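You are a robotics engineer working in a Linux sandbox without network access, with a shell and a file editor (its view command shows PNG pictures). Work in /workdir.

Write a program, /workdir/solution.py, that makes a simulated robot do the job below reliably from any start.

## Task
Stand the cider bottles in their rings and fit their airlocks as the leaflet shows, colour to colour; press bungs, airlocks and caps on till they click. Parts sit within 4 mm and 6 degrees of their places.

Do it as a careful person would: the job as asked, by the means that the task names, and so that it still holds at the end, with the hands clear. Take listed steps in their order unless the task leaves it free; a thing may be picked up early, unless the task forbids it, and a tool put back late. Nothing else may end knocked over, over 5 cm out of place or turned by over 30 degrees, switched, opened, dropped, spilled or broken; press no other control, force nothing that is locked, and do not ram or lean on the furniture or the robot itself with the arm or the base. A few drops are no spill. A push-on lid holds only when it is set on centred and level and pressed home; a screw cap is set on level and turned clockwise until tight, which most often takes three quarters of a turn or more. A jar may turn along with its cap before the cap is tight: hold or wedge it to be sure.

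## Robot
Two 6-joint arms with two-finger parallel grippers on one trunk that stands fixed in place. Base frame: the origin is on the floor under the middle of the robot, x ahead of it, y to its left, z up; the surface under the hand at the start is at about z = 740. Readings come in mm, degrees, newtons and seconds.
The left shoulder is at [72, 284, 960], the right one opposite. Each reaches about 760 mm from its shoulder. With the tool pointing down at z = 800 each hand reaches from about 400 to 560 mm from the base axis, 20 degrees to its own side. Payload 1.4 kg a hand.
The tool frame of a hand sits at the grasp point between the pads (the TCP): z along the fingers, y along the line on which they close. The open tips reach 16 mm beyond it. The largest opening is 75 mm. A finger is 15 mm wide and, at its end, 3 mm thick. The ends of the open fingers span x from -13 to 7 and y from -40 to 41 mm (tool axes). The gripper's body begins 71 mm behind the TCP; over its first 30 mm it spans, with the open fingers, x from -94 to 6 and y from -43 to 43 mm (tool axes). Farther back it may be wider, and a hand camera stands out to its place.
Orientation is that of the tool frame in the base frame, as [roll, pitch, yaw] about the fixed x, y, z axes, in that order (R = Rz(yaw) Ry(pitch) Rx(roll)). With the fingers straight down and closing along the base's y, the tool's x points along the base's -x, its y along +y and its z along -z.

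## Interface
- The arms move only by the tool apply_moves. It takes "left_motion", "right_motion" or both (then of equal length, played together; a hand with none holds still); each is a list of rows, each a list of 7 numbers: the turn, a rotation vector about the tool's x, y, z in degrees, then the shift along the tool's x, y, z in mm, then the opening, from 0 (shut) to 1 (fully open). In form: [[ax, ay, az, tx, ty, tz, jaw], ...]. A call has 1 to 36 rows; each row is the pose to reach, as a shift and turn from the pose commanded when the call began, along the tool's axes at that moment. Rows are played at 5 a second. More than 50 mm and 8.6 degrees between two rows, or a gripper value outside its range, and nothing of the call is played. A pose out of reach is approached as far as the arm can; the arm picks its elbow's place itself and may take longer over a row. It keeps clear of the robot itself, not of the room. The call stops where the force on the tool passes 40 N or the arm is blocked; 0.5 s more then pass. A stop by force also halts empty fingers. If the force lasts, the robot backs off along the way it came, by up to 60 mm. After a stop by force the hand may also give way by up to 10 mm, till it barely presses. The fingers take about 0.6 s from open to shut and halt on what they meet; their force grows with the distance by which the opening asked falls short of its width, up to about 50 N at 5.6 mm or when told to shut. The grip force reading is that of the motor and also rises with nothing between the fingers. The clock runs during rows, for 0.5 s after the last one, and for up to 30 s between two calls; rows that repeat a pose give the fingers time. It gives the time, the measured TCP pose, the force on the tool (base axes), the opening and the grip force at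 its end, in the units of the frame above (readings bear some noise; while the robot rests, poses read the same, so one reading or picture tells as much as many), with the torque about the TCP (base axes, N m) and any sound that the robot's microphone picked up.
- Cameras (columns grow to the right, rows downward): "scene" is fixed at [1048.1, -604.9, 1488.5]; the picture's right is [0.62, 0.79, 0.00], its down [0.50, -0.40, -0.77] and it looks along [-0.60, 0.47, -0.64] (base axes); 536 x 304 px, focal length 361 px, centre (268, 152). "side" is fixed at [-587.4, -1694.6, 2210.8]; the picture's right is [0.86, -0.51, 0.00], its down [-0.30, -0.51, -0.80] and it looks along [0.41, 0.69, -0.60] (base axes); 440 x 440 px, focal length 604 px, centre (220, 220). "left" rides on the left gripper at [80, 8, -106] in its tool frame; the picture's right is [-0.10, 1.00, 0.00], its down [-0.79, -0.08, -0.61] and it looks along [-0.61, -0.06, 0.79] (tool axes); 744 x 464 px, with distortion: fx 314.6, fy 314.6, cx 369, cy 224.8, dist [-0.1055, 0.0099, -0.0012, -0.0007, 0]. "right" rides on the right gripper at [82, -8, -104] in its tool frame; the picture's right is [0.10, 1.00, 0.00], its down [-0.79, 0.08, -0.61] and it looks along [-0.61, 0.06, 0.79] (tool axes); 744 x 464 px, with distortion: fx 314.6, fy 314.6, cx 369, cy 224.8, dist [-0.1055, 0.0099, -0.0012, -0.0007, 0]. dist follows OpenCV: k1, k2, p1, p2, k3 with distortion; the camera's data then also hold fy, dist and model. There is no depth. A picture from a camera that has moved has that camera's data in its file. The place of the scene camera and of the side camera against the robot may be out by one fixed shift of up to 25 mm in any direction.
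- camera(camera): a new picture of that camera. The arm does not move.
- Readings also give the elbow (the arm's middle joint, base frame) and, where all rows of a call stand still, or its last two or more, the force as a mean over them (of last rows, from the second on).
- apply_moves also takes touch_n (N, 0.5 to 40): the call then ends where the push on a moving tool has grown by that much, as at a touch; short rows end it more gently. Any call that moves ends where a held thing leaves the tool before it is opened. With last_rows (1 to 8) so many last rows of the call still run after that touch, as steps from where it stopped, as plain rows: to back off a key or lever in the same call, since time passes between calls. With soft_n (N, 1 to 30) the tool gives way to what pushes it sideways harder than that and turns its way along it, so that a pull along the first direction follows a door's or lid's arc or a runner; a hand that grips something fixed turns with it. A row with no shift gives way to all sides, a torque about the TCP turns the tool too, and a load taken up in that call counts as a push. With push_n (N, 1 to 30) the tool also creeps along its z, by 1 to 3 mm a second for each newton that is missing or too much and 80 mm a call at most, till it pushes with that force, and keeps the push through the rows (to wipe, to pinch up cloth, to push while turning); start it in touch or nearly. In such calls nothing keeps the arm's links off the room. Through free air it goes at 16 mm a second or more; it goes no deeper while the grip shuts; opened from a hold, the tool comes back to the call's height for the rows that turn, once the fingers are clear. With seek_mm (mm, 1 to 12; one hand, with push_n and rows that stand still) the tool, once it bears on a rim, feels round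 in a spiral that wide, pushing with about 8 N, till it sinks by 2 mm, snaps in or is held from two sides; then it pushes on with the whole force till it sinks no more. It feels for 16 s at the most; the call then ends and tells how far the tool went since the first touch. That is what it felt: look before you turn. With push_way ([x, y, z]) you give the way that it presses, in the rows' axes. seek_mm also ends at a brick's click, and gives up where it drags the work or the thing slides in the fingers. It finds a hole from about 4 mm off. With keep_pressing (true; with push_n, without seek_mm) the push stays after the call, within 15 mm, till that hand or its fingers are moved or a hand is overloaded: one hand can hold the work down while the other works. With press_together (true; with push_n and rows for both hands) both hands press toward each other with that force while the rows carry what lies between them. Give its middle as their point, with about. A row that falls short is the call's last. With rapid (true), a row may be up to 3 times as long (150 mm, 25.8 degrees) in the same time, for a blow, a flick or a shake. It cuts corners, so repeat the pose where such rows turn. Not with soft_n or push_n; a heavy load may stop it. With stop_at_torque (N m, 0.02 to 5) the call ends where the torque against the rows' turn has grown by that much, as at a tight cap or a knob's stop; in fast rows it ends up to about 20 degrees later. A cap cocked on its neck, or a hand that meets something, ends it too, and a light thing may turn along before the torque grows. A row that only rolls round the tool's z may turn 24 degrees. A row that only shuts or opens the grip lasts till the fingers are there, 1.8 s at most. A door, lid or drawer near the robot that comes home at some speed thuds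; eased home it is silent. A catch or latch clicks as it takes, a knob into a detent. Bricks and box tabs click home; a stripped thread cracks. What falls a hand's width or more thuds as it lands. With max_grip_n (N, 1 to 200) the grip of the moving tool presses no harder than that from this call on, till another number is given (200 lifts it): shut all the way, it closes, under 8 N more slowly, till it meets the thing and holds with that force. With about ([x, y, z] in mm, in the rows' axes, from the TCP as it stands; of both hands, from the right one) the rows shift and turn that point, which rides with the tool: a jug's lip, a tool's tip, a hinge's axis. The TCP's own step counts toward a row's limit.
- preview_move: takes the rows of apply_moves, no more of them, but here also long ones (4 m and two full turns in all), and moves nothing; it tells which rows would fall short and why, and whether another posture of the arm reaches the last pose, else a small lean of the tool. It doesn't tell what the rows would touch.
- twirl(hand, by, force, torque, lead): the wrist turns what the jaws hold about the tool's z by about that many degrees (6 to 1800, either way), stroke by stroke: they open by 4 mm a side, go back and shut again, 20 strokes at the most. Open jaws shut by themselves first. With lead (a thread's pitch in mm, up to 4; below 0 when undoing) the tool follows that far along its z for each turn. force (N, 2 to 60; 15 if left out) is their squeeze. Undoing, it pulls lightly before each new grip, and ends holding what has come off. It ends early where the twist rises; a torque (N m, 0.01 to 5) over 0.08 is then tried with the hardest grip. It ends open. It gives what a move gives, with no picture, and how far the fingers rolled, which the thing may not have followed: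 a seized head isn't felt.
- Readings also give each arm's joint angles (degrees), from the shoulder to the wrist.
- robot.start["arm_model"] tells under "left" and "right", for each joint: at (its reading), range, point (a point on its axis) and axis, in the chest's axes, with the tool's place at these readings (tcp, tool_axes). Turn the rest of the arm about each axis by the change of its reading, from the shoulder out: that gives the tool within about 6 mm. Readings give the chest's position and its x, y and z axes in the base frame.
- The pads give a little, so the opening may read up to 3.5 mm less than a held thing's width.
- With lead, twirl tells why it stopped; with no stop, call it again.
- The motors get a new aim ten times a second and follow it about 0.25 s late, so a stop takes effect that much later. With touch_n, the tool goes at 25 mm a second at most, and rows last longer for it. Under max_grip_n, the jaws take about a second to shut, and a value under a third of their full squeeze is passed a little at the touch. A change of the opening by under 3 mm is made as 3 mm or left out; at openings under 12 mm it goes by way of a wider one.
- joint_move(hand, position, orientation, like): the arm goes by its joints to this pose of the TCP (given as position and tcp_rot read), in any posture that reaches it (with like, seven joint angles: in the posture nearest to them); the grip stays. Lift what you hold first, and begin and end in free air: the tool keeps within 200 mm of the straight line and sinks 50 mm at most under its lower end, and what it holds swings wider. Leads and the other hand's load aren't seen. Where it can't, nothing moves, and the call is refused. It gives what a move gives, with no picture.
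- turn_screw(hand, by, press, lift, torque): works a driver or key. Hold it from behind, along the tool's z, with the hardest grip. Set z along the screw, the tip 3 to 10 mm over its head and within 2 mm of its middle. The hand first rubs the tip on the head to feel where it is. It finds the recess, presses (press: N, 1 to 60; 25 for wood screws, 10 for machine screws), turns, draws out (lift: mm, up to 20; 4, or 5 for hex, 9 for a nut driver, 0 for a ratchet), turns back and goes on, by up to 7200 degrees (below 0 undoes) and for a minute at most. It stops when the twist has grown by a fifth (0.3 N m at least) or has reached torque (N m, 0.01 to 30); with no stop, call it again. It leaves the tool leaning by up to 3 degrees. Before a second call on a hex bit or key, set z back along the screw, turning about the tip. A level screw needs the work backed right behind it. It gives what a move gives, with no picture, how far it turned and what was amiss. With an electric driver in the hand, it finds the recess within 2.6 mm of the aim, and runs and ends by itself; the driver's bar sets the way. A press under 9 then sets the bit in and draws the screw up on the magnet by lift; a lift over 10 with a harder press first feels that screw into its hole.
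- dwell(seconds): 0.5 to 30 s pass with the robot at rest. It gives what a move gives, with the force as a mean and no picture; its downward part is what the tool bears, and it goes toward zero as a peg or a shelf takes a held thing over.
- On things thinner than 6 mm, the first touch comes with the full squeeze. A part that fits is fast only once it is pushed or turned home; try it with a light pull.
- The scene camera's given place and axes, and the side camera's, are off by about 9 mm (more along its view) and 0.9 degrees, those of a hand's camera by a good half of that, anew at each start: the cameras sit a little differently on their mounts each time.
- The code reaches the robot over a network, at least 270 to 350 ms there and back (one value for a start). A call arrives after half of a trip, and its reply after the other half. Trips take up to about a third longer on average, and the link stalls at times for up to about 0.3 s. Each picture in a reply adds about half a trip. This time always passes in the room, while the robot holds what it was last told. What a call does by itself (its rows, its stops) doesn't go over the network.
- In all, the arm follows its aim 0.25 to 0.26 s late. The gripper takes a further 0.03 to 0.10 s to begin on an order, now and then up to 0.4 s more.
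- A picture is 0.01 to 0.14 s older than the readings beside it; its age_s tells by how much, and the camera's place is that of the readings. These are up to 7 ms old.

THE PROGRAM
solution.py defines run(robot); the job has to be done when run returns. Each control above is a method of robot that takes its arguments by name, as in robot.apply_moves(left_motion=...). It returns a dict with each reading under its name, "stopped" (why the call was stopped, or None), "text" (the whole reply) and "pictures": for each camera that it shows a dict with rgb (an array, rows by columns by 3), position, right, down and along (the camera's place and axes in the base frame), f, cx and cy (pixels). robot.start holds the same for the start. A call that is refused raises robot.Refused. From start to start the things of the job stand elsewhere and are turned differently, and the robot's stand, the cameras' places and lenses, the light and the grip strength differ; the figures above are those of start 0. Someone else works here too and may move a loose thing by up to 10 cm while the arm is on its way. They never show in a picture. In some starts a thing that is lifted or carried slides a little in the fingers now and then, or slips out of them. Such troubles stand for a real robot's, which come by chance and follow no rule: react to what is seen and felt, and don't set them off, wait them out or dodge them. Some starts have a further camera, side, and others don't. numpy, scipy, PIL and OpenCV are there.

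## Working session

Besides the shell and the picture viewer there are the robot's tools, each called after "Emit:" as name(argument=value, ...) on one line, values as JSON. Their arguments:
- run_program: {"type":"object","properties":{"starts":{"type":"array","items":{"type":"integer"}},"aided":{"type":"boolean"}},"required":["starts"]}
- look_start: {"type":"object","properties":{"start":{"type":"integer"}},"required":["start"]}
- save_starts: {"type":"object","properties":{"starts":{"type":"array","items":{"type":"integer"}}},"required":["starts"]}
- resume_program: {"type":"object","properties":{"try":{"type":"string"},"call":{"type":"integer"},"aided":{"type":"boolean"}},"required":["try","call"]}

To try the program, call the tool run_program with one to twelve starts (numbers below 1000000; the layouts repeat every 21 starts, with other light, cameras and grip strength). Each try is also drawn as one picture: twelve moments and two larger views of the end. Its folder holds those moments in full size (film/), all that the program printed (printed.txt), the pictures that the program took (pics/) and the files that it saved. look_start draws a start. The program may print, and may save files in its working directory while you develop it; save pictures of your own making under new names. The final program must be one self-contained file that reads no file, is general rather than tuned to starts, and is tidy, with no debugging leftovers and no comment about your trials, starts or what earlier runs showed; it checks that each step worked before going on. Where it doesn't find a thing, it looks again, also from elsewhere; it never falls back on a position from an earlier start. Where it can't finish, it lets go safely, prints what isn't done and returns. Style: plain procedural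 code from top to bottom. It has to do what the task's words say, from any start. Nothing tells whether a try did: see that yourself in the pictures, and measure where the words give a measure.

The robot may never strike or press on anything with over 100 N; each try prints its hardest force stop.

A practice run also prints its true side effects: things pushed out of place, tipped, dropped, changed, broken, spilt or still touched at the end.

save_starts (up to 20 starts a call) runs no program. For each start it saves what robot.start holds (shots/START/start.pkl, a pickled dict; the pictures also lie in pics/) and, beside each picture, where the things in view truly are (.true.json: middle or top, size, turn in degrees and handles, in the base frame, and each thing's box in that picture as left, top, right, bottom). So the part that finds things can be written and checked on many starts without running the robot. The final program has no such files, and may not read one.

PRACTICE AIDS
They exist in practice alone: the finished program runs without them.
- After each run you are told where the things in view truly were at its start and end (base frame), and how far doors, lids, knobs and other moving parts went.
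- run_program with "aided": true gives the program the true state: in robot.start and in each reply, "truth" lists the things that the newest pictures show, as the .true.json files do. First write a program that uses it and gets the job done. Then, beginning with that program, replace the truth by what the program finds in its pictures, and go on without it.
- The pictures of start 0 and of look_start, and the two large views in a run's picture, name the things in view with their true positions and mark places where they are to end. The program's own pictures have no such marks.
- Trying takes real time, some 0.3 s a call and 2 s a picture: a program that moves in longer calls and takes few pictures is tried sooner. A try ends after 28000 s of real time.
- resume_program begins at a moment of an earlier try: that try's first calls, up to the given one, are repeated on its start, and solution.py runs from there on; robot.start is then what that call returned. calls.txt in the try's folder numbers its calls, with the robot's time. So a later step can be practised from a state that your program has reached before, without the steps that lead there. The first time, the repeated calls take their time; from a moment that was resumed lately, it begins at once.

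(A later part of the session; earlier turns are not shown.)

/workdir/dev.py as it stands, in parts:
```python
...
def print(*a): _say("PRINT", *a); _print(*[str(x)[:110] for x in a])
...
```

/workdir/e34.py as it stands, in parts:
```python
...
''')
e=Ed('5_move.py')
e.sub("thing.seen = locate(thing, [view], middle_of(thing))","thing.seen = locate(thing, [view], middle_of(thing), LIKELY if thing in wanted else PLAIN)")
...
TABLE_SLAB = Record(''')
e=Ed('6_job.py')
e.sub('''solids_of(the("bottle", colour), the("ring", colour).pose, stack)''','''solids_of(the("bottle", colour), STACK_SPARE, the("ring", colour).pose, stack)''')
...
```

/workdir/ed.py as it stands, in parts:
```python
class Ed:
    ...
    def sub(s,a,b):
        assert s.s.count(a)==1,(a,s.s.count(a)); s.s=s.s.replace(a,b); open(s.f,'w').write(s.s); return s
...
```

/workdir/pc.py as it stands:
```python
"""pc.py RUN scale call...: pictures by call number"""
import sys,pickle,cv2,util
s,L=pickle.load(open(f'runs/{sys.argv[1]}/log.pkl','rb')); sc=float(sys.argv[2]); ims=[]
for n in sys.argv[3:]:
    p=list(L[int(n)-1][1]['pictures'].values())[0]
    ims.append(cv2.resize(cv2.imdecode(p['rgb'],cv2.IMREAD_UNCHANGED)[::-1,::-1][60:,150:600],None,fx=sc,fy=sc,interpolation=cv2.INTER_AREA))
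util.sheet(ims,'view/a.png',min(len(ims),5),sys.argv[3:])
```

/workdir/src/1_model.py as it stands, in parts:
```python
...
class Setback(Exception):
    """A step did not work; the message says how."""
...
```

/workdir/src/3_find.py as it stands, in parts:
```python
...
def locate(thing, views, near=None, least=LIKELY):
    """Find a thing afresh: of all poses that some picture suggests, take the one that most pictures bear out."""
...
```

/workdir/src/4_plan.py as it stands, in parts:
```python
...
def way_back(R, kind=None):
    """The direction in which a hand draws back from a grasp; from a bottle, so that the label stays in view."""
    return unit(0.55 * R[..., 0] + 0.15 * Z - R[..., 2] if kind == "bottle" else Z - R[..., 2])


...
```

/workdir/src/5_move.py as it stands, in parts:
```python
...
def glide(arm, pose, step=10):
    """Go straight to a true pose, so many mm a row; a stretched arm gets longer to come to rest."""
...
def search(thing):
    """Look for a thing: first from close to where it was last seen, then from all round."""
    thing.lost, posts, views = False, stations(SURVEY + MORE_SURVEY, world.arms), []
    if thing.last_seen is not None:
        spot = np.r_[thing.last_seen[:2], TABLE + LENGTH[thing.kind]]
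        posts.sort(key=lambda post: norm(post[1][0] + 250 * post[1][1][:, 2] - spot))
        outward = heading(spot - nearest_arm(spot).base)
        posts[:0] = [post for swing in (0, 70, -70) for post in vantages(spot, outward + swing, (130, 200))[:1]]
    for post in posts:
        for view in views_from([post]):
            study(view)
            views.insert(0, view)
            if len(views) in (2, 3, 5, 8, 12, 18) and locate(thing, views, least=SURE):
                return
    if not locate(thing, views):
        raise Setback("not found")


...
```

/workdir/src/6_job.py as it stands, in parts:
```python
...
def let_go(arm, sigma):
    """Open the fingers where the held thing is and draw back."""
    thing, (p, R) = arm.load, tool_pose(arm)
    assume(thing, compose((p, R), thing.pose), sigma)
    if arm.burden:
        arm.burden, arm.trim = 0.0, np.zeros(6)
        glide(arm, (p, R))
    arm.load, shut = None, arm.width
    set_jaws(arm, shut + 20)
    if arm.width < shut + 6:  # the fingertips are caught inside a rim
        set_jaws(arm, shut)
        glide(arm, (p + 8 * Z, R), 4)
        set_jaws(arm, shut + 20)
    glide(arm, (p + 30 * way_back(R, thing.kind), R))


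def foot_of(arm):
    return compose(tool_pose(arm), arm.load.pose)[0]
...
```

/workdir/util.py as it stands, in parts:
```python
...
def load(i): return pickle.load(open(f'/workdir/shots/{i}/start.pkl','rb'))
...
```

```bash
cd /workdir && cat src/4_plan.py
```

```text
# ---------------------------------------------------------------- collisions

def finger_balls():
    balls = []
    for z in (14.5, 7, 0, -12, -24, -37, -52):
        r = np.interp(z, [-55, -35, -12.7, 14.5], [11.3, 8.3, 3.6, 1.5])
        back = np.interp(z, [-52, -45, -10, 14.5], [-60, -55, -26, -6.5])
        balls += [[x, r, z, r] for x in np.linspace(6 - r, back + r, 3)]
    return np.array(balls)


# The hand as balls (x, y, z, radius) in the tool frame: one finger, then palm, wrist and camera.
FINGER_BALLS = finger_balls()
HAND_BALLS = np.array([[x, y, -86, 17] for x in (-9, -33, -57, -81) for y in (-28, 0, 28)]
                      + [[-86, y, -68, 11] for y in (-32, 0, 32)] + [[-44, y, -118, 30] for y in (-15, 15)]
                      + [[-44, 0, -166, 36], [15, 0, -112, 18], [50, 0, -112, 18]]
                      + [[x, y, z, r] for x, z, r in ((88, -116, 15), (76, -102, 12)) for y in (-8, 8)])
STACK_SPARE = 4
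TABLE_SLAB = Record(pose=(np.array([0, 0, TABLE - 500]), np.eye(3)), half=np.array([3e3, 3e3, 500]), spare=0)
# The robot's own platform, trunk and shoulders, with the room that it keeps from them.
BODY = [Record(pose=(np.array(centre), np.eye(3)), half=np.array(half), spare=spare) for centre, half, spare in (
    ((0, 0, 828), (142, 412, 5), 40), ((0, 0, 1200), (40, 400), 50),
    ((60, 300, 950), (60, 120), 14), ((60, -300, 950), (60, 120), 14))]


def solids_of(thing, spare, pose=None, stack=None):
    """Boxes (three half sizes) and cylinders (two) that stand for a thing, with the room to spare round them."""
    pose = pose or thing.pose
    if thing.kind == "rack":
        return [Record(pose=compose(pose, (15 * Z, np.eye(3))), half=np.array([90, 30, 15]), spare=spare)]
    solids = []
    for k, kind in enumerate(stack or thing.stack):
        for radius, low, high in CYLINDERS[kind]:
            centre = Z * ((SEAT[kind] if k else 0) + (low + high) / 2)
            solids.append(Record(pose=compose(pose, (centre, np.eye(3))), half=np.array([radius, (high - low) / 2]),
                                 spare=spare))
    return solids


def tray_pose():
    rings = [the("ring", colour).pose[0] for colour in COLOURS]
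    span = max((a - b for a in rings for b in rings), key=norm)
    return np.r_[np.mean(rings, axis=0)[:2], TABLE], turn(Z * heading(span))


def scene(*without):
    """Everything else that an arm could hit; to get at a part that is hemmed in, it may nudge light things."""
    solids, nudge = [TABLE_SLAB], max((thing.nudge for thing in without), default=0)
    if all(the("ring", colour).pose for colour in COLOURS):
        solids += [Record(pose=tray_pose(), half=np.array(half), spare=0) for half in ([150, 47, 20], [176, 10, 6])]
    if world.leaflet:
        solids.append(Record(pose=world.leaflet[0], half=world.leaflet[1], spare=0))
    for thing in world.things:
        if thing.pose and not thing.holder and thing not in without:
            solids += solids_of(thing, {"bottle": STACK_SPARE, "ring": 0}.get(thing.kind, -nudge))
    return solids


def gaps(points, radii, solids, enough=70):
    """Distance of each ball from the nearest solid."""
    flat, radii = points.reshape(-1, 3), np.broadcast_to(radii, points.shape[:-1]).ravel()
    nearest = np.full(len(flat), float(enough))
    for solid in solids:
        (centre, R), size = solid.pose, norm(solid.half) + solid.spare
        near = np.flatnonzero(flat[:, 2] - radii < centre[2] + size + nearest)
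        near = near[norm(flat[near] - centre) - radii[near] < size + nearest[near]]
        local = np.abs((flat[near] - centre) @ R)
        beyond = (np.c_[norm(local[:, :2]), local[:, 2]] if len(solid.half) == 2 else local) - solid.half
        distance = norm(np.maximum(beyond, 0)) + np.minimum(beyond.max(1), 0) - radii[near] - solid.spare
        nearest[near] = np.minimum(nearest[near], distance)
    return nearest.reshape(points.shape[:-1])


def balls_of(kind, pose):
    """Balls that fill a round thing."""
    balls = []
    for radius, low, high in CYLINDERS[kind]:
        r = min(radius, (high - low) / 2, 12)
        hoop = (radius - r) * level(np.arange(0, 360, 45.0 if radius > r else 360.0))
        balls += [np.r_[pose[0] + pose[1] @ (point + Z * h), r]
                  for h in np.linspace(low + r, high - r, int((high - low) / 30) + 2) for point in hoop]
    return np.array(balls)


def joints_for(arm, p, R):
    """About the joint readings at which the tool truly has these poses."""
    shift, back = invert(foot_error(arm))
    return inverse(arm, shift + p @ back.T, back @ R) - joint_error(arm, HOME)


def freedom(q):
    """Degrees to the nearest joint limit."""
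    return np.minimum(q - LIMITS[0], LIMITS[1] - q).min(-1)


def clearance(arm, p, R, width, solids, load=None):
    """Least distance of arm, hand and load from the solids at each tool pose; very low out of reach."""
    q = joints_for(arm, p, R)
    room, fine = np.full(len(p), -99.0), freedom(q) > -1.5
    if fine.any():
        p, R, q, width = p[fine], R[fine], q[fine], np.broadcast_to(width, fine.shape)[fine]
        balls = np.vstack([FINGER_BALLS, FINGER_BALLS * [1, -1, 1, 1], HAND_BALLS] + ([] if load is None else [load]))
        sides = np.sign(balls[:, 1]) * (np.arange(len(balls)) < 2 * len(FINGER_BALLS))
        centres = balls[:, :3] + (width[:, None] * sides / 2)[..., None] * Y
        ahead = level(q[:, 0])
        pitch = q[:, 1:4].sum(1)[:, None]
        upper, last, out = (np.sin(a) * ahead + np.cos(a) * Z for a in np.radians([q[:, 1:2], pitch, pitch - 90]))
        elbow = arm.base + LINKS[0, 0] * ahead + LINKS[1, 2] * upper
        wrist = p - R @ LINKS[5] - LINKS[3, 2] * last
        motor = wrist + 70 * last + 60 * out
        links = [motor, elbow - 100 * upper, wrist + 37 * last, *np.linspace(elbow, wrist, 7)]
        hand = p[:, None] + centres @ R.transpose(0, 2, 1)
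        least = gaps(np.hstack([hand, np.stack(links, 1)]), np.r_[balls[:, 3], 46, [40] * 9], solids).min(1)
        close = norm(hand[..., :2].mean(1) * [1, 0.45]) < 380
        least[close] -= 99 * (gaps(hand[close], balls[:, 3], BODY, 1).min(1) < 0)
        room[fine] = least
    return room


# ---------------------------------------------------------------- paths

# A hand's place: heading, distance and height from its shoulder's axis, azimuth against that heading, tilt and bank.
PLACE_SCALE = np.array([7, 1, 1, 3, 4, 3.0])


def place_of(arm, pose):
    p, R = pose
    yaw, azimuth, bank = heading(p - arm.base), heading(R[:, 1]) - 90, np.degrees(np.arcsin(R[2, 1]))
    tilt = np.degrees(np.arctan2(R[:, 2] @ level(azimuth), -R[:, 0] @ level(azimuth)))
    return np.array([yaw, norm((p - arm.base)[:2]), p[2], wrap(azimuth - yaw), tilt, bank])


def poses_at(arm, places):
    yaw, distance, height, swing, tilt, bank = np.moveaxis(places, -1, 0)
    p = arm.base * [1, 1, 0] + level(yaw) * distance[..., None] + Z * height[..., None]
    return p, aimed(yaw + swing, tilt, bank)


def own_side(arm, yaw, distance, height, swing, tilt):
    """A place whose angles count outward from the robot's middle."""
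    return np.array([arm.side * yaw, distance, height, arm.side * swing, tilt, 0.0])


def parking(arm):
    return own_side(arm, 35, 250, 1100, 0, 28)


def detours(place, upright):
    """A place itself, then places above and behind it, some with the hand turned straight ahead."""
    shifts = np.c_[block((0, -12, 12), (0, -50, -110, -180, -250), (0, 50, 110, 170, 230, 290)), np.zeros((90, 3))]
    turns = [(0, place[4])] if upright else [(0, 22), (0, 45), (place[3] * 0.7, 40)]
    return np.vstack([place + shifts] + [(place + shifts) * [1, 1, 1, 0, 0, 0] + [0, 0, 0, *t, 0] for t in turns])


def find_path(arm, start, goal, width, solids, load=None, upright=False, margins=(40, 22, 10)):
    """Places along a short way from start to goal that keeps well clear of everything; None if there is none."""
    solids = solids + [Record(pose=TABLE_SLAB.pose, half=TABLE_SLAB.half, spare=15)]
    ends = np.array([start, goal])
    end_room = clearance(arm, *poses_at(arm, ends), width, solids, load)
    if end_room[1] < -25:
        return None

    def room_along(a, b):
        """The least room on the way, apart from what has to be put up with near the ends."""
        steps = a + np.linspace(0, 1, int(norm((b - a) * PLACE_SCALE) / 14) + 3)[1:, None] * (b - a)
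        away = norm((steps[:, None] - ends) * PLACE_SCALE)
        excused = np.where(away < 30, end_room, np.maximum(end_room, 0) + 0.2 * away).min(1) - 1.5
        room = clearance(arm, *poses_at(arm, steps), width, solids, load)
        return np.min(room, where=room < excused, initial=70)

    if room_along(start, goal) > 40:
        return ends
    vias = [detours(end, upright) for end in ends]
    rooms = [np.r_[70, clearance(arm, *poses_at(arm, via[1:]), width, solids, load)] for via in vias]
    known = [np.arange(len(via)) == 0 for via in vias]
    first, last = (norm((via - via[0]) * PLACE_SCALE) + 50 * ~at_end for via, at_end in zip(vias, known))
    lengths = first[:, None] + last + norm((vias[0][:, None] - vias[1]) * PLACE_SCALE)
    order = np.transpose(np.unravel_index(np.argsort(lengths, axis=None), lengths.shape))
    for margin in margins:
        tries = skip = 0
        for pair in order[(rooms[0][order[:, 0]] > margin) & (rooms[1][order[:, 1]] > margin)]:
            for via, room, done, k in zip(vias, rooms, known, pair):
                if not done[k] and min(rooms[0][pair[0]], rooms[1][pair[1]]) > margin:
                    room[k], done[k] = room_along(via[0], via[k]), True
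            if min(rooms[0][pair[0]], rooms[1][pair[1]]) > margin and (skip := skip - 1) < 0:
                if room_along(vias[0][pair[0]], vias[1][pair[1]]) > margin:
                    return [start] + [via[k] for via, k in zip(vias, pair) if k] + [goal]
                tries += 1
                skip = tries ** 2 // 100
    return None


# ---------------------------------------------------------------- grasps

# Where each kind is held: height on its axis, how far beyond the TCP that point lies, and the squeeze (N).
HOLD = {"bottle": (131.5, 4, 40), "bung": (20.5, 10, 14), "airlock": (42, 4, 22), "float": (33, 9, 14),
        "cap": (11, 10, 12)}
GIRTH = {"bottle": 34, "bung": 34, "airlock": 34, "float": 22, "cap": 40}
BELLY = (62, 66)                                                              # height and girth on a bottle that lies
MOUTH = {"bottle": 21, "bung": 145, "airlock": 159, "float": 225, "cap": 225}  # where a foot enters, over the tray
RELEASE = dict(SEAT, float=206)                                               # where that foot is let go
PRESS = {"bung": (26, 19), "airlock": (60, 54), "cap": (14, 22)}                # height pressed at, and the opening
PRESS_GAP = {"bung": 18, "airlock": 42, "cap": 18}                            # where the hand looks first, above that
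LEAN = {"bottle": 0.3, "bung": 1.5, "airlock": 3, "float": 1, "cap": 1.5}     # how far a part may lean when set on
HOVER, STANDOFF = 14, 65                                                      # over a mouth, and back from a grasp
HOOK = 13                                                                     # a cap's lean as it is hooked on
EASY = 8                                                                      # the highest cost of an easy grasp
BOTTLE_WEIGHT, TOWING_PUSH = 4.3, 3.5
# Height and girth at which to take a part that is upside down, and the tilt that the hand needs to tip it over.
UPSIDE_DOWN = {"bung": (15, 34, 36), "airlock": (42, 34, 28), "float": (11, 22, 28), "cap": (3, 40, 40)}


def way_back(R, kind=None):
    """The direction in which a hand draws back from a grasp; from a bottle, so that the label stays in view."""
    return unit(0.55 * R[..., 0] + 0.15 * Z - R[..., 2] if kind == "bottle" else Z - R[..., 2])


def upright_tilt(axis):
    """The tool's tilt at which this direction of the tool frame points up."""
    return np.degrees(np.arctan2(-axis[..., 0], -axis[..., 2]))


def ground_frame(pose):
    """A level frame at a thing's foot, turned with it if it lies."""
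    return pose[0], np.eye(3) if is_standing(pose) else turn(Z * heading(-pose[1][:, 2]))


def grasp_choices(kind, pose, towards, awkward):
    """Columns of: azimuth, tilt, bank, skew of the jaws, height on the thing's axis, girth there, mm short of it."""
    height, girth, tilts = HOLD[kind][0], GIRTH[kind], np.r_[-32:36:4, 36:57:2.0]
    if is_standing(pose):
        if pose[1][2, 2] < 0:
            height, girth, _ = UPSIDE_DOWN[kind]
        azimuths, holds = towards + np.arange(-110, 111, 10.0), [(height, girth)]
        shorts = girth * np.array([0, 0.17, 0.26][:2 + awkward])
        banks, skews = [0], [0]
    else:
        azimuths = heading(-pose[1][:, 2]) + np.array([0, 180])
        holds = [BELLY if kind == "bottle" else (height, girth)]
        banks, skews, shorts = [0], [0], [0]
        if awkward and kind == "airlock":
            holds += [(56, girth), (72, girth), (21, 17), (15, 17)]
        if awkward:
            banks, skews = [0, -10, 10, -20, 20, -28, 28], [0, -15, 15, -30, 30, -42, 42]
    grid = np.meshgrid(azimuths, tilts, banks, skews, np.arange(len(holds)), shorts)
    azimuth, tilt, bank, skew, hold, short = (a.ravel() for a in grid)
    return np.vstack([azimuth + skew, tilt, bank, skew, np.array(holds).T[:, hold], short])


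def grasps(arm, thing, pose, solids, awkward=False):
    """The ways to take a thing that are in reach and clear, the best first."""
    kind, towards = thing.kind, heading(pose[0] - arm.base)
    azimuth, tilt, bank, skew, height, girth, short = choices = grasp_choices(kind, pose, towards, awkward)
    R = aimed(azimuth, tilt, bank)
    depth = np.minimum(HOLD[kind][1] + np.abs(bank) / 3.5, 11)
    point = pose[0] + pose[1][:, 2] * height[:, None]
    p = point - R[..., 2] * depth[:, None] - level(azimuth) * short[:, None]
    q = joints_for(arm, p, R)
    keep = (freedom(q) > 2 - awkward) & ((short == 0) | (norm((p - arm.base)[:, :2]) > 560))
    own, above = solids_of(thing, 0, pose), [solid for solid in solids if solid is not TABLE_SLAB]
    if skew.any():
        foot = CYLINDERS[kind][0][0]
        for at, radius in ((foot, foot), (LENGTH[kind] - RADIUS[kind], RADIUS[kind])):
            squared = point + level(heading(pose[1][:, 2]) + skew) * (at - height)[:, None]
            keep &= gaps(squared, radius, above) > gaps(pose[0] + pose[1][:, 2] * at, radius, above, 0) - 5
        keep &= (np.abs(skew) <= 15) | (height == 56) | (girth < GIRTH[kind])
    p, R, point, q = p[keep], R[keep], point[keep], q[keep]
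    azimuth, tilt, bank, skew, height, girth, short = choices[:, keep]
    found, low = [], p
    for extra in (20, 9):
        width = np.minimum(girth / np.cos(np.radians(skew)) + 15 * np.abs(np.tan(np.radians(skew))) + extra, 75)
        shut = np.where(skew == 0, girth + 8, width)
        over_table = clearance(arm, low, R, width, [TABLE_SLAB])
        lift = np.clip(1.5 - over_table, 0, 3.5 * (awkward and not is_standing(pose)))
        p = low + Z * lift[:, None]
        fine = (over_table + lift > 1) & (clearance(arm, p, R, shut, own) > 0.5)
        if awkward and kind == "airlock":
            fine &= (girth == GIRTH[kind]) | (clearance(arm, p, R, girth, own[-1:]) > 0)
        room = np.where(fine, 70.0, -99.0)
        for back in (0, 15, 35, STANDOFF):
            ok = room > 1
            way = p[ok] + back * way_back(R[ok], kind)
            room[ok] = np.minimum(room[ok], clearance(arm, way, R[ok], width[ok], above) - back / 15)
        cost = np.abs(wrap(azimuth - towards)) / 60 + np.abs(tilt - (34 if kind == "bottle" else 15)) / 20
        cost += 12 / np.clip(room, 1, 14) + (extra < 20) + 6 / freedom(q) + np.maximum(37 - q[:, 2], 0) / 7
        cost += short / 2 + lift + (bank / 12) ** 2 + (skew / 18) ** 2 + 2 * (girth < GIRTH[kind]) + (height == 15)
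        if pose[1][2, 2] < -0.75:
            cost += 9 * (np.abs(tilt - 12) < UPSIDE_DOWN[kind][2])
        cost += np.random.default_rng(thing.failures).uniform(-1, 1, len(cost)) * min(thing.failures, 3) / 2
        for k in np.flatnonzero(room > 1):
            square = compose(invert((p[k], R[k])), (point[k], turn(Z * skew[k])))
            found.append(Record(arm=arm, width=width[k], girth=girth[k], cost=cost[k],
                                tool=compose(invert(ground_frame(pose)), (p[k], R[k])),
                                held=compose(square, (pose[0] - point[k], pose[1]))))
    return sorted(found, key=lambda grasp: grasp.cost)


def holding(held, foot, R):
    """Tool pose(s) that put a held thing's foot here."""
    return foot - R @ held[0], R


def fitting(arm, kind, held, base, solids, spare=6):
    """The best (cost, tool rotation) with which to fit a held thing to the stack at base; None if there is none."""
    tilt = upright_tilt(held[1][:, 2])
    if not spare - 28 < tilt < 92 - 2 * spare:
        return None
    swing, best_tilt = np.arange(-60, 61, 10.0), 66 if tilt > 58 else 34 if kind == "bottle" else min(tilt, 30)
    azimuth = heading(base - arm.base) + swing
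    low, R = holding(held, base + Z * RELEASE[kind], aimed(azimuth, tilt))
    high = low + Z * (MOUTH[kind] + HOVER + 4 - RELEASE[kind])
    room = np.minimum(clearance(arm, low, R, GIRTH[kind] + 20, solids),
                      clearance(arm, high - 30 * level(azimuth), R, GIRTH[kind], solids, balls_of(kind, held)))
    if kind == "cap":
        hooked = holding(held, base + Z * MOUTH[kind], aimed(azimuth, tilt + HOOK))
        room = np.minimum(room, clearance(arm, *hooked, GIRTH[kind] + 20, solids))
    slack = freedom(joints_for(arm, high, R))
    cost = np.abs(swing) / 40 + 20 / np.clip(room, 1, 25) + 10 / np.maximum(slack, 1) + abs(tilt - best_tilt) / 13
    cost[(room < spare / 2) | (slack < spare)] = np.inf
    return (cost.min(), R[cost.argmin()]) if np.isfinite(cost.min()) else None


def direct_grasps(thing, pose, base, here, there):
    """The grasps with which one hand can take a thing and fit it, or stand it up, among the solids here and there."""
    found = []
    for arm in world.arms:
        fits = {}
        for grasp in grasps(arm, thing, pose, here) if norm((base - arm.base)[:2]) < 640 else []:
            key = round(upright_tilt(grasp.held[1][:, 2]))
            if grasp.cost > EASY:
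                break
            if is_fallen_bottle(thing, pose):
                fits[key] = (10, None) if 0 < key < 71 else None
            elif key not in fits:
                fits[key] = fitting(arm, thing.kind, grasp.held, base, there)
            if fits[key]:
                grasp.cost += fits[key][0]
                found.append(grasp)
    return sorted(found, key=lambda grasp: grasp.cost)


def first_open(thing, options, solids):
    """The first of these grasps to which there is a way from afar."""
    shut = []
    for grasp in options:
        p, R = compose(ground_frame(thing.pose), grasp.tool)
        if len(shut) < 10 and not any(arm is grasp.arm and norm(angles(R @ other.T)) < 14 for arm, other in shut):
            goal = place_of(grasp.arm, (p + STANDOFF * way_back(R, thing.kind), R))
            if find_path(grasp.arm, parking(grasp.arm), goal, grasp.width, solids) is not None:
                return grasp
            shut.append((grasp.arm, R))
    return None


def any_grasps(thing, solids):
    """The grasps of either hand, with awkward ones if need be; the best first."""
    found = []
    for awkward in (False, True):
        found += [grasp for arm in world.arms for grasp in grasps(arm, thing, thing.pose, solids, awkward)]
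        if any(grasp.cost < EASY for grasp in found):
            break
    return sorted(found, key=lambda grasp: grasp.cost)


def any_grasp(thing, solids):
    return first_open(thing, any_grasps(thing, solids), solids)


def towing(thing, solids):
    """The arm, tool pose and pull with which shut fingers can drag a low part from beyond reach; None if they can't."""
    arm, middle, radius = nearest_arm(thing.pose[0]), middle_of(thing), RADIUS[thing.kind]
    outward = heading(middle - arm.base)
    if middle[2] > TABLE + 20 or norm((middle - arm.base)[:2]) < 620:
        return None
    R = np.array([aimed(outward + swing, tilt) @ turn(Z * roll)
                  for swing in (0, -10, 10) for tilt in range(40, 69, 2) for roll in range(-90, 91, 15)])
    pulls = [-length * level(outward + swing) for length in (50, 70, 90) for swing in (0, 25, -25, 50, -50)]
    pulls = [pull for pull in pulls if gaps(np.linspace(middle, middle + pull, 8), radius, solids[1:]).min() > 10]
    pulls = [pull for pull in pulls if any(
        grasp.cost < EASY for grasp in grasps(arm, thing, moved(thing.pose, np.r_[pull, 0 * X]), solids))]
    for beyond in (radius + 6, radius + 3, 8):
        for pull in pulls:
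            p = middle + Z * (middle[2] - TABLE) - unit(pull) * beyond - R[..., 2] * 14
            slack = freedom(joints_for(arm, p + 10 * Z, R))
            room = np.min([clearance(arm, p + share * pull, R, 0, solids) for share in (0, 0.5, 1)], axis=0)
            best = np.minimum(room, slack).argmax()
            if min(room[best], slack[best]) > 2.5:
                return arm, (p[best], R[best]), pull
    return None


def pressing(kind, base, solids, handy):
    """The arm, tool pose and opening with which best to press a part home."""
    height, width = PRESS[kind]
    swing, tilt = (a.ravel() for a in np.meshgrid(np.arange(-40, 41, 10.0), np.arange(4, 45, 2.0)))
    options = []
    for arm in world.arms:
        R = aimed(heading(base - arm.base) + swing, tilt)
        p = base + Z * (SEAT[kind] + height) - R @ ([0, 0, 4] if kind == "airlock" else [4, 0, 14.6])
        slack = freedom(joints_for(arm, p + Z * PRESS_GAP[kind], R))
        room = clearance(arm, p, R, width, solids)
        cost = np.abs(swing) / 20 + tilt / 10 + (arm is not handy)
        cost += 20 / np.clip(room, 1, 25) + 8 / np.maximum(slack, 1)
        options += [(cost[k], arm, (p[k], R[k])) for k in np.flatnonzero((room > 4) & (slack > 4))]
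    if not options:
        raise Setback("no room to press it")
    return min(options, key=lambda option: option[0])[1:] + (width,)


def nearest_arm(point):
    return min(world.arms, key=lambda arm: norm(point - arm.base))


def vantages(point, azimuth, distances):
    """Arms and tool poses with a clear, close view of a point, looking about along this azimuth; the best first."""
    swing, tilt, back = (a.ravel() for a in np.meshgrid(np.arange(-110, 111, 10.0), (10, 25, 40), distances))
    solids, options = scene(), []
    for arm in world.arms:
        looking = heading(point - arm.base) + swing
        R = aimed(looking, tilt)
        p = point - R[..., 2] * back[:, None]
        sight = gaps(np.linspace(p + R @ arm.mount[0], point, 12)[:9], 0, solids[1:]).min(0)
        cost = np.abs(wrap(looking - azimuth)) / 25 + np.abs(swing) / 80 + np.abs(tilt - 25) / 20 + back / 100
        cost += 3 * (sight < 8) + arm.parked
        fine = (clearance(arm, p, R, 75, solids) > 22) & (freedom(joints_for(arm, p, R)) > 6)
        options += [(cost[k], arm, (p[k], R[k])) for k in np.flatnonzero(fine)]
    return [option[1:] for option in sorted(options, key=lambda option: option[0])]


def table_grid():
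    """Points on the part of the table over which the things are spread."""
    centre, R = tray_pose()
    spread = (np.array([middle_of(thing) for thing in world.things if thing.pose]) - centre) @ R
    xs, ys = (np.linspace(low, high, int((high - low) / 24) + 2) for low, high in zip(spread.min(0)[:2], spread.max(0)))
    return centre + block(xs, ys, (0,)) @ R.T


def ways_to_rest(thing):
    """The ways to set a held thing down: its lean once it rests, and the tool's tilt, which may fall short of that."""
    kind, upright, ways = thing.kind, upright_tilt(thing.pose[1][:, 2]), []
    fallen = [sign * lean for lean in FALLEN[kind] for sign in (1, -1)] + [180] * (kind in UPSIDE_DOWN)
    steepest = 66 if kind == "bottle" else 50
    for lean in fallen + [0] * (kind != "airlock"):
        tilt = wrap(upright + lean)
        slack = {"bottle": 10, "cap": 0 if lean % 180 else 26}.get(kind, 26 if lean % 180 else 4)
        near = np.clip(tilt, -26, steepest)
        near = tilt + np.clip(near - tilt, -slack, slack) if abs(near - tilt) > 3 else tilt
        if (-34 if slack else -43) < near < steepest + 7:
            effort = {0: 0, 180: 20}.get(lean, {"airlock": 0, "bottle": 20, "cap": 10}.get(kind, 4))
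            effort += 4 * (kind == "bung" and abs(lean) == 90)
            ways.append((lean, near, abs(near - tilt) / 8 + effort))
    return ways


def resting_place(arm, thing, base, later, keep_clear=None):
    """Where to put a held thing so that it is easy to fit: its poses on release and at rest, the tool's rotation."""
    kind, here, width, load = thing.kind, scene(), min(arm.width + 20, 75), balls_of(thing.kind, thing.pose)
    room = gaps(world.table + 20 * Z, 0, [solid for solid in here + later if solid is not TABLE_SLAB], 120)
    spots, room = world.table[room > 50], room[room > 50]
    shared = np.max([norm((spots - other.base)[:, :2]) for other in world.arms], axis=0) < 500
    k, swing = (a.ravel() for a in np.meshgrid(np.arange(len(spots)), np.arange(-100, 101, 20.0)))
    azimuth, outward = heading(spots[k] - arm.base) + swing, (spots[k] - nearest_arm(base).base) * [1, 1, 0]
    tries = []
    for lean, tilt, effort in ways_to_rest(thing):
        held_lean = tilt - upright_tilt(thing.pose[1][:, 2])
        forth, _, up = resting(kind, 0 * X, 0, held_lean)[0]
        R = aimed(azimuth, tilt)
        p = holding(thing.pose, spots[k] + forth * level(azimuth) + up * Z, R)[0]
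        cost = effort + np.abs(swing) / 80 + 150 / room[k] + shared[k] + np.abs(norm(outward) - 350) / 60
        cost += 8 / np.clip(freedom(joints_for(arm, p, R)), 0.1, 20)
        if lean % 180:
            cost += 3 * np.maximum(0.3 + np.sign(lean) * (level(azimuth) * unit(outward)).sum(1), 0)
        cost += np.random.default_rng(thing.failures).uniform(0, 1, len(cost)) * min(thing.failures, 3) / 3
        if keep_clear:
            cost += 9 * (norm((spots[k] - middle_of(keep_clear))[:, :2]) < 230)
        order = np.argsort(cost)[:600]
        over_table = clearance(arm, p[order], R[order], width, [TABLE_SLAB])
        rise = np.clip(0.2 - over_table.max(), 0, 8)  # where the fingertips would reach the table first
        fine = over_table + rise > 0
        for lift in (25, 60):
            fine &= clearance(arm, p[order] + Z * (rise + lift), R[order], width, here, load) > 18
        tries += [(cost[j] + 4 * rise, resting(kind, spots[k[j]] + Z * rise, azimuth[j], held_lean),
                   resting(kind, spots[k[j]], azimuth[j], lean), R[j]) for j in order[fine][:60:4]]
    if not tries:
        raise Setback("no free place to put it down")
    rated = []
    for cost, released, pose, R in sorted(tries, key=lambda t: t[0]):
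        onward = direct_grasps(thing, pose, base, here + later, later)
        rated.append((cost / 2 + (onward[0].cost if onward else 50), released, pose, R))
        if sum(rating[0] < 50 for rating in rated) >= 4:
            break
    return min(rated, key=lambda rating: rating[0])[1:]
```

```bash
cd /workdir && python - <<'E'
import pickle,numpy as np
s,L=pickle.load(open('runs/044_start966866/log.pkl','rb'))
last=None
for i,(kw,r) in enumerate(L[:190],1):
    if i<64: continue
    T={t['name']:t for t in (r.get('truth') or [])}
    g=T.get('green airlock'); b=T.get('red trial bottle')
    cur=(g and tuple(g['centre']), b and tuple(b['centre']))
    if cur!=last or i in(106,107,108,181,182,183): print(i,round(r['t'],1),np.round(r.get('left_position',[0])),np.round(r.get('left_tcp_rot',[0])),r.get('left_gripper_width'),cur)
    last=cur
E
```

```text
64 172.9 [265. 590. 789.] [ 178.   16. -129.] 32.0 ((267.0, 586.0, 783.0), (421.0, 658.0, 812.0))
66 175.1 [268. 592. 771.] [ 179.   16. -128.] 32.0 ((271.0, 588.0, 765.0), (421.0, 658.0, 812.0))
67 176.8 [268. 592. 764.] [ 178.   16. -128.] 32.0 ((271.0, 587.0, 758.0), (421.0, 658.0, 812.0))
68 178.4 [268. 591. 764.] [ 178.   16. -128.] 52.1 ((271.0, 588.0, 757.0), (421.0, 658.0, 812.0))
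104 243.4 [419. 659. 882.] [ 177.   37. -139.] 33.7 ((271.0, 588.0, 757.0), (421.0, 658.0, 813.0))
105 245.7 [417. 658. 914.] [ 177.   36. -139.] 33.7 ((271.0, 588.0, 757.0), (419.0, 655.0, 843.0))Traceback (most recent call last):
  File "<stdin>", line 9, in <module>
KeyError: 't'
```

```bash
cd /workdir && python - <<'E'
import pickle,numpy as np
np.set_printoptions(suppress=True,linewidth=200)
s,L=pickle.load(open('runs/044_start966866/log.pkl','rb'))
for i,(kw,r) in enumerate(L[:250],1):
    if not(105<=i<=108 or 177<=i<=185 or 239<=i<=247) or 't' not in r: continue
    T={t['name']:t for t in (r.get('truth') or [])}
    b=T.get('red trial bottle')
    print(i,round(r['t'],1),len(kw.get('left_motion',[])),np.round(r.get('left_position',[0])),np.round(r.get('left_tcp_rot',[0])),r.get('left_gripper_width'),r.get('left_contact_force'),b and (b['centre'],b['tilt']), r.get('heard'))
kw,r=L[182]; print(np.round(np.array(kw['left_motion']),1)[:12]); print(r['text'][:300])
E
python pc.py 044_start966866 0.8 177 185 239
```

```text
105 245.7 7 [417. 658. 914.] [ 177.   36. -139.] 33.7 [3.6, 1.5, -4.5] ([419.0, 655.0, 843.0], 1) None
107 250.1 15 [ 312.  550. 1015.] [ 177.   38. -139.] 13.9 [0.8, 1.7, 1.6] ([220.0, 598.0, 773.0], 90) None
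108 251.8 3 [ 312.  550. 1015.] [ 177.   38. -139.] 34.0 [0.0, 0.4, -0.9] ([216.0, 589.0, 773.0], 90) thud, thud
178 398.6 3 [359. 492. 808.] [ 172.   66. -116.] 65.0 [0.4, -0.4, -3.3] ([359.0, 489.0, 814.0], 1) None
179 400.1 3 [360. 494. 806.] [ 173.   67. -114.] 65.0 [0.2, -1.2, -0.1] ([361.0, 491.0, 813.0], 0) None
180 401.3 2 [360. 495. 806.] [ 174.   67. -114.] 65.0 [-0.8, -0.5, 0.1] ([360.0, 491.0, 813.0], 0) None
181 403.0 3 [360. 495. 806.] [ 174.   67. -114.] 74.9 [0.0, -0.7, -1.3] ([360.0, 491.0, 812.0], 0) None
182 404.8 5 [353. 467. 807.] [ 174.   67. -114.] 74.9 [1.1, 0.5, -0.9] ([360.0, 491.0, 812.0], 0) None
183 408.1 11 [294. 385. 851.] [ 177.   45. -132.] 51.8 [2.8, -0.8, 0.8] ([294.0, 484.0, 773.0], 90) None
184 410.6 6 [328. 447. 911.] [ 178.   36. -131.] 54.8 [-0.7, 0.1, -0.6] ([247.0, 512.0, 773.0], 90) None
240 564.2 3 [357. 496. 810.] [176.  62. 167.] 64.4 [-0.3, -0.4, -2.8] ([359.0, 492.0, 816.0], 1) None
241 565.2 1 [359. 495. 811.] [175.  62. 167.] 64.4 [-0.8, 0.1, -3.7] ([360.0, 492.0, 816.0], 1) None
242 566.9 4 [361. 496. 807.] [174.  63. 166.] 64.4 [-1.9, -1.3, 0.9] ([362.0, 493.0, 812.0], 0) None
243 568.1 2 [361. 496. 806.] [175.  63. 167.] 64.4 [-3.5, -0.9, 2.8] ([362.0, 493.0, 813.0], 0) None
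244 569.8 3 [361. 495. 807.] [175.  63. 167.] 74.9 [0.2, 1.1, 0.0] ([362.0, 493.0, 812.0], 0) None
245 571.7 5 [332. 500. 810.] [175.  63. 167.] 74.9 [0.6, -1.2, -0.5] ([362.0, 493.0, 812.0], 0) None
246 576.2 12 [214. 469. 924.] [174.  63. 178.] 41.9 [1.4, -1.2, -1.0] ([362.0, 492.0, 812.0], 0) None
247 579.9 14 [470. 422. 997.] [ 178.   46. -167.] 41.9 [-2.9, 0.4, -0.6] ([362.0, 492.0, 812.0], 0) None
[[   0.6    0.8    0.2   -0.5   -0.5   -1.4    0.7]
 [   2.     2.3    0.8   -0.3    1.    -9.4    0.7]
 [   4.2    4.7    1.9   -0.     3.5  -21.8    0.7]
 [   7.     7.8    3.4    0.2    7.3  -37.5    0.7]
 [  10.    11.3    5.3    0.3   12.4  -55.1    0.7]
 [  13.1   14.9    7.4    0.1   18.5  -73.     0.7]
 [  15.9   18.3    9.7   -0.2   25.2  -89.8    0.7]
 [  18.3   21.3   11.8   -0.7   31.7 -104.1    0.7]
 [  20.1   23.7   13.6   -1.1   37.1 -115.     0.7]
 [  21.2   25.1   14.7   -1.4   40.8 -121.8    0.7]
 [  21.5   25.6   15.1   -1.5   42.1 -124.1    0.7]]
t: 408.1
left_position: [293.8, 385.0, 850.7]
left_tcp_rot: [177.0, 44.8, -131.5]
left_contact_force: [2.8, -0.8, 0.8]
left_ft_torque: [0.04, 0.04, 0.03]
left_gripper_width: 51.8
left_finger_force: 0.0
left_joint angles: [-4.6, -17.4, 0.0, 157.9, 6.0, 121.7, 35.3]
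left_elbow: [0.9, 294.9, 1212.1]
ri
```

View /workdir/view/a.png

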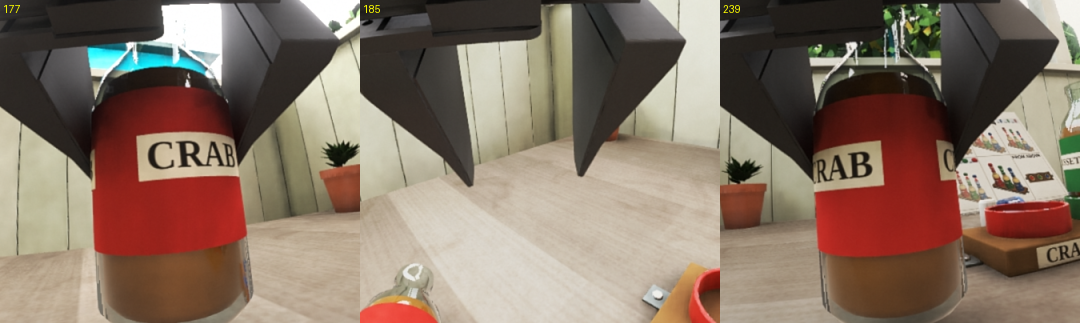

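```bash
cd /workdir && cat stress_drop.py; cat ed.py; cat stress_misc.py | head -40
```

```text
# ======== practice only: let one part of each kind fall in mid-carry
_rng = None; _due = {}; _count = {}; _flag = [False]
_follow0, _play0 = follow, play
def follow(arm, path):
    global _rng
    if _rng is None:
        _rng = np.random.default_rng(int(abs(arm.errors).sum() * 1e6)); _due.update({k: _rng.integers(1, 4) for k in STEPS})
        if _rng.random() < 0.6: _due["bottle"] = 0
    if arm.load:
        k = arm.load.kind; _count[k] = _count.get(k, 0) + 1
        _flag[0] = _count[k] == _due[k] and int(_rng.integers(1, len(path)))
    try: _follow0(arm, path)
    finally: _flag[0] = False
def play(arm, commands, **o):
    if _flag[0]:
        _flag[0] -= 1
        if not _flag[0]:
            n = int(_rng.integers(1, len(commands))); thing = arm.load
            _play0(arm, commands[:n]); arm.load = None; arm.jaw = min((arm.width + 14) / 75, 1)
            try:
                _play0(arm, (commands[n:] + commands[-1:] * 3)[:3]); _say("STRESS drop", _name(thing), tool_pose(arm)[0].round()); set_jaws(arm, 0)
            finally: arm.load = thing; arm.jaw = 0.0
            halted(arm, "the held thing left the tool")
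    _play0(arm, commands, **o)
_CAP[:] = [1500, 30]
class Ed:
    def __init__(s,f): s.f='/workdir/src/'+f; s.s=open(s.f).read()
    def sub(s,a,b):
        assert s.s.count(a)==1,(a,s.s.count(a)); s.s=s.s.replace(a,b); open(s.f,'w').write(s.s); return s
    def span(s,a,b,new):
        i=s.s.index(a); j=s.s.index(b,i) if b else len(s.s); s.s=s.s[:i]+new+s.s[j:]; open(s.f,'w').write(s.s); return s
# ======== practice only: shifted command, fingertips in a cup
_n = {"insert": 0, "float": 0}; _insert0, _sink0, _inverse0 = insert, sink, inverse
def insert(arm, seat):
    _n["insert"] += 1
    if arm.load.kind != "bottle" and _n["insert"] % 3 == 1:
        at, R = forward(arm, arm.command); q = inverse(arm, at + 11 * Z, R)
        if q[2] > 30: arm.command = q; _say("STRESS shift")
    return _insert0(arm, seat)
def sink(arm, seat, R, dodge):
    r = _sink0(arm, seat, R, dodge)
    if r and arm.load.kind == "float":
        _n["float"] += 1
        if _n["float"] < 3: _say("STRESS deep"); glide(arm, moved(tool_pose(arm), np.r_[-(7 + _n["float"]) * Z, 0 * X]), 3)
    return r
```

```bash
cd /workdir && cp -r src src_044 && python - <<'E'
from ed import Ed
e=Ed('6_job.py')
e.sub('''    """Open the fingers where the held thing is and draw back."""''','''    """Open the fingers where the held thing is and draw back, from a bottle's belly till they no longer flank it."""''')
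e.sub('''    glide(arm, (p + 30 * way_back(R, thing.kind), R))


def foot_of''','''    glide(arm, (p + (70 * way_back(R) if shut > 50 else 30 * way_back(R, thing.kind)), R))


def foot_of''')
e=Ed('5_move.py')
e.sub('''    if not locate(thing, views):
        raise Setback("not found")''','''    if not locate(thing, views):
        thing.failures += 2
        raise Setback("not found")''')
E
sed -e 's/if _rng.random() < 0.6: _due\["bottle"\] = 0/_due.update({k: 0 for k in STEPS}); _due["bottle"] = 1/' -e 's/_count\[k\] == _due\[k\]/(k == "bottle" and not arm.load.failures and is_standing(compose(tool_pose(arm), arm.load.pose)) and _count[k] in (1, 2, 4, 5))/' stress_drop.py > stress_bottle.py
cat >> stress_bottle.py <<'E'
_do_step0 = do_step
def do_step(kind): return kind == "bottle" and _do_step0(kind)
E
bash mk.sh stress_bottle.py; awk 'length>120' src/*.py; python -c "
import random
random.seed(45); print([random.randrange(5000,47000)*21+l for l in (5,1,8,11,14,17,20,2,12)], 966866%21)"
```

```text
[479162, 679834, 776651, 459617, 217700, 522266, 571199, 134717, 204552] 5
```

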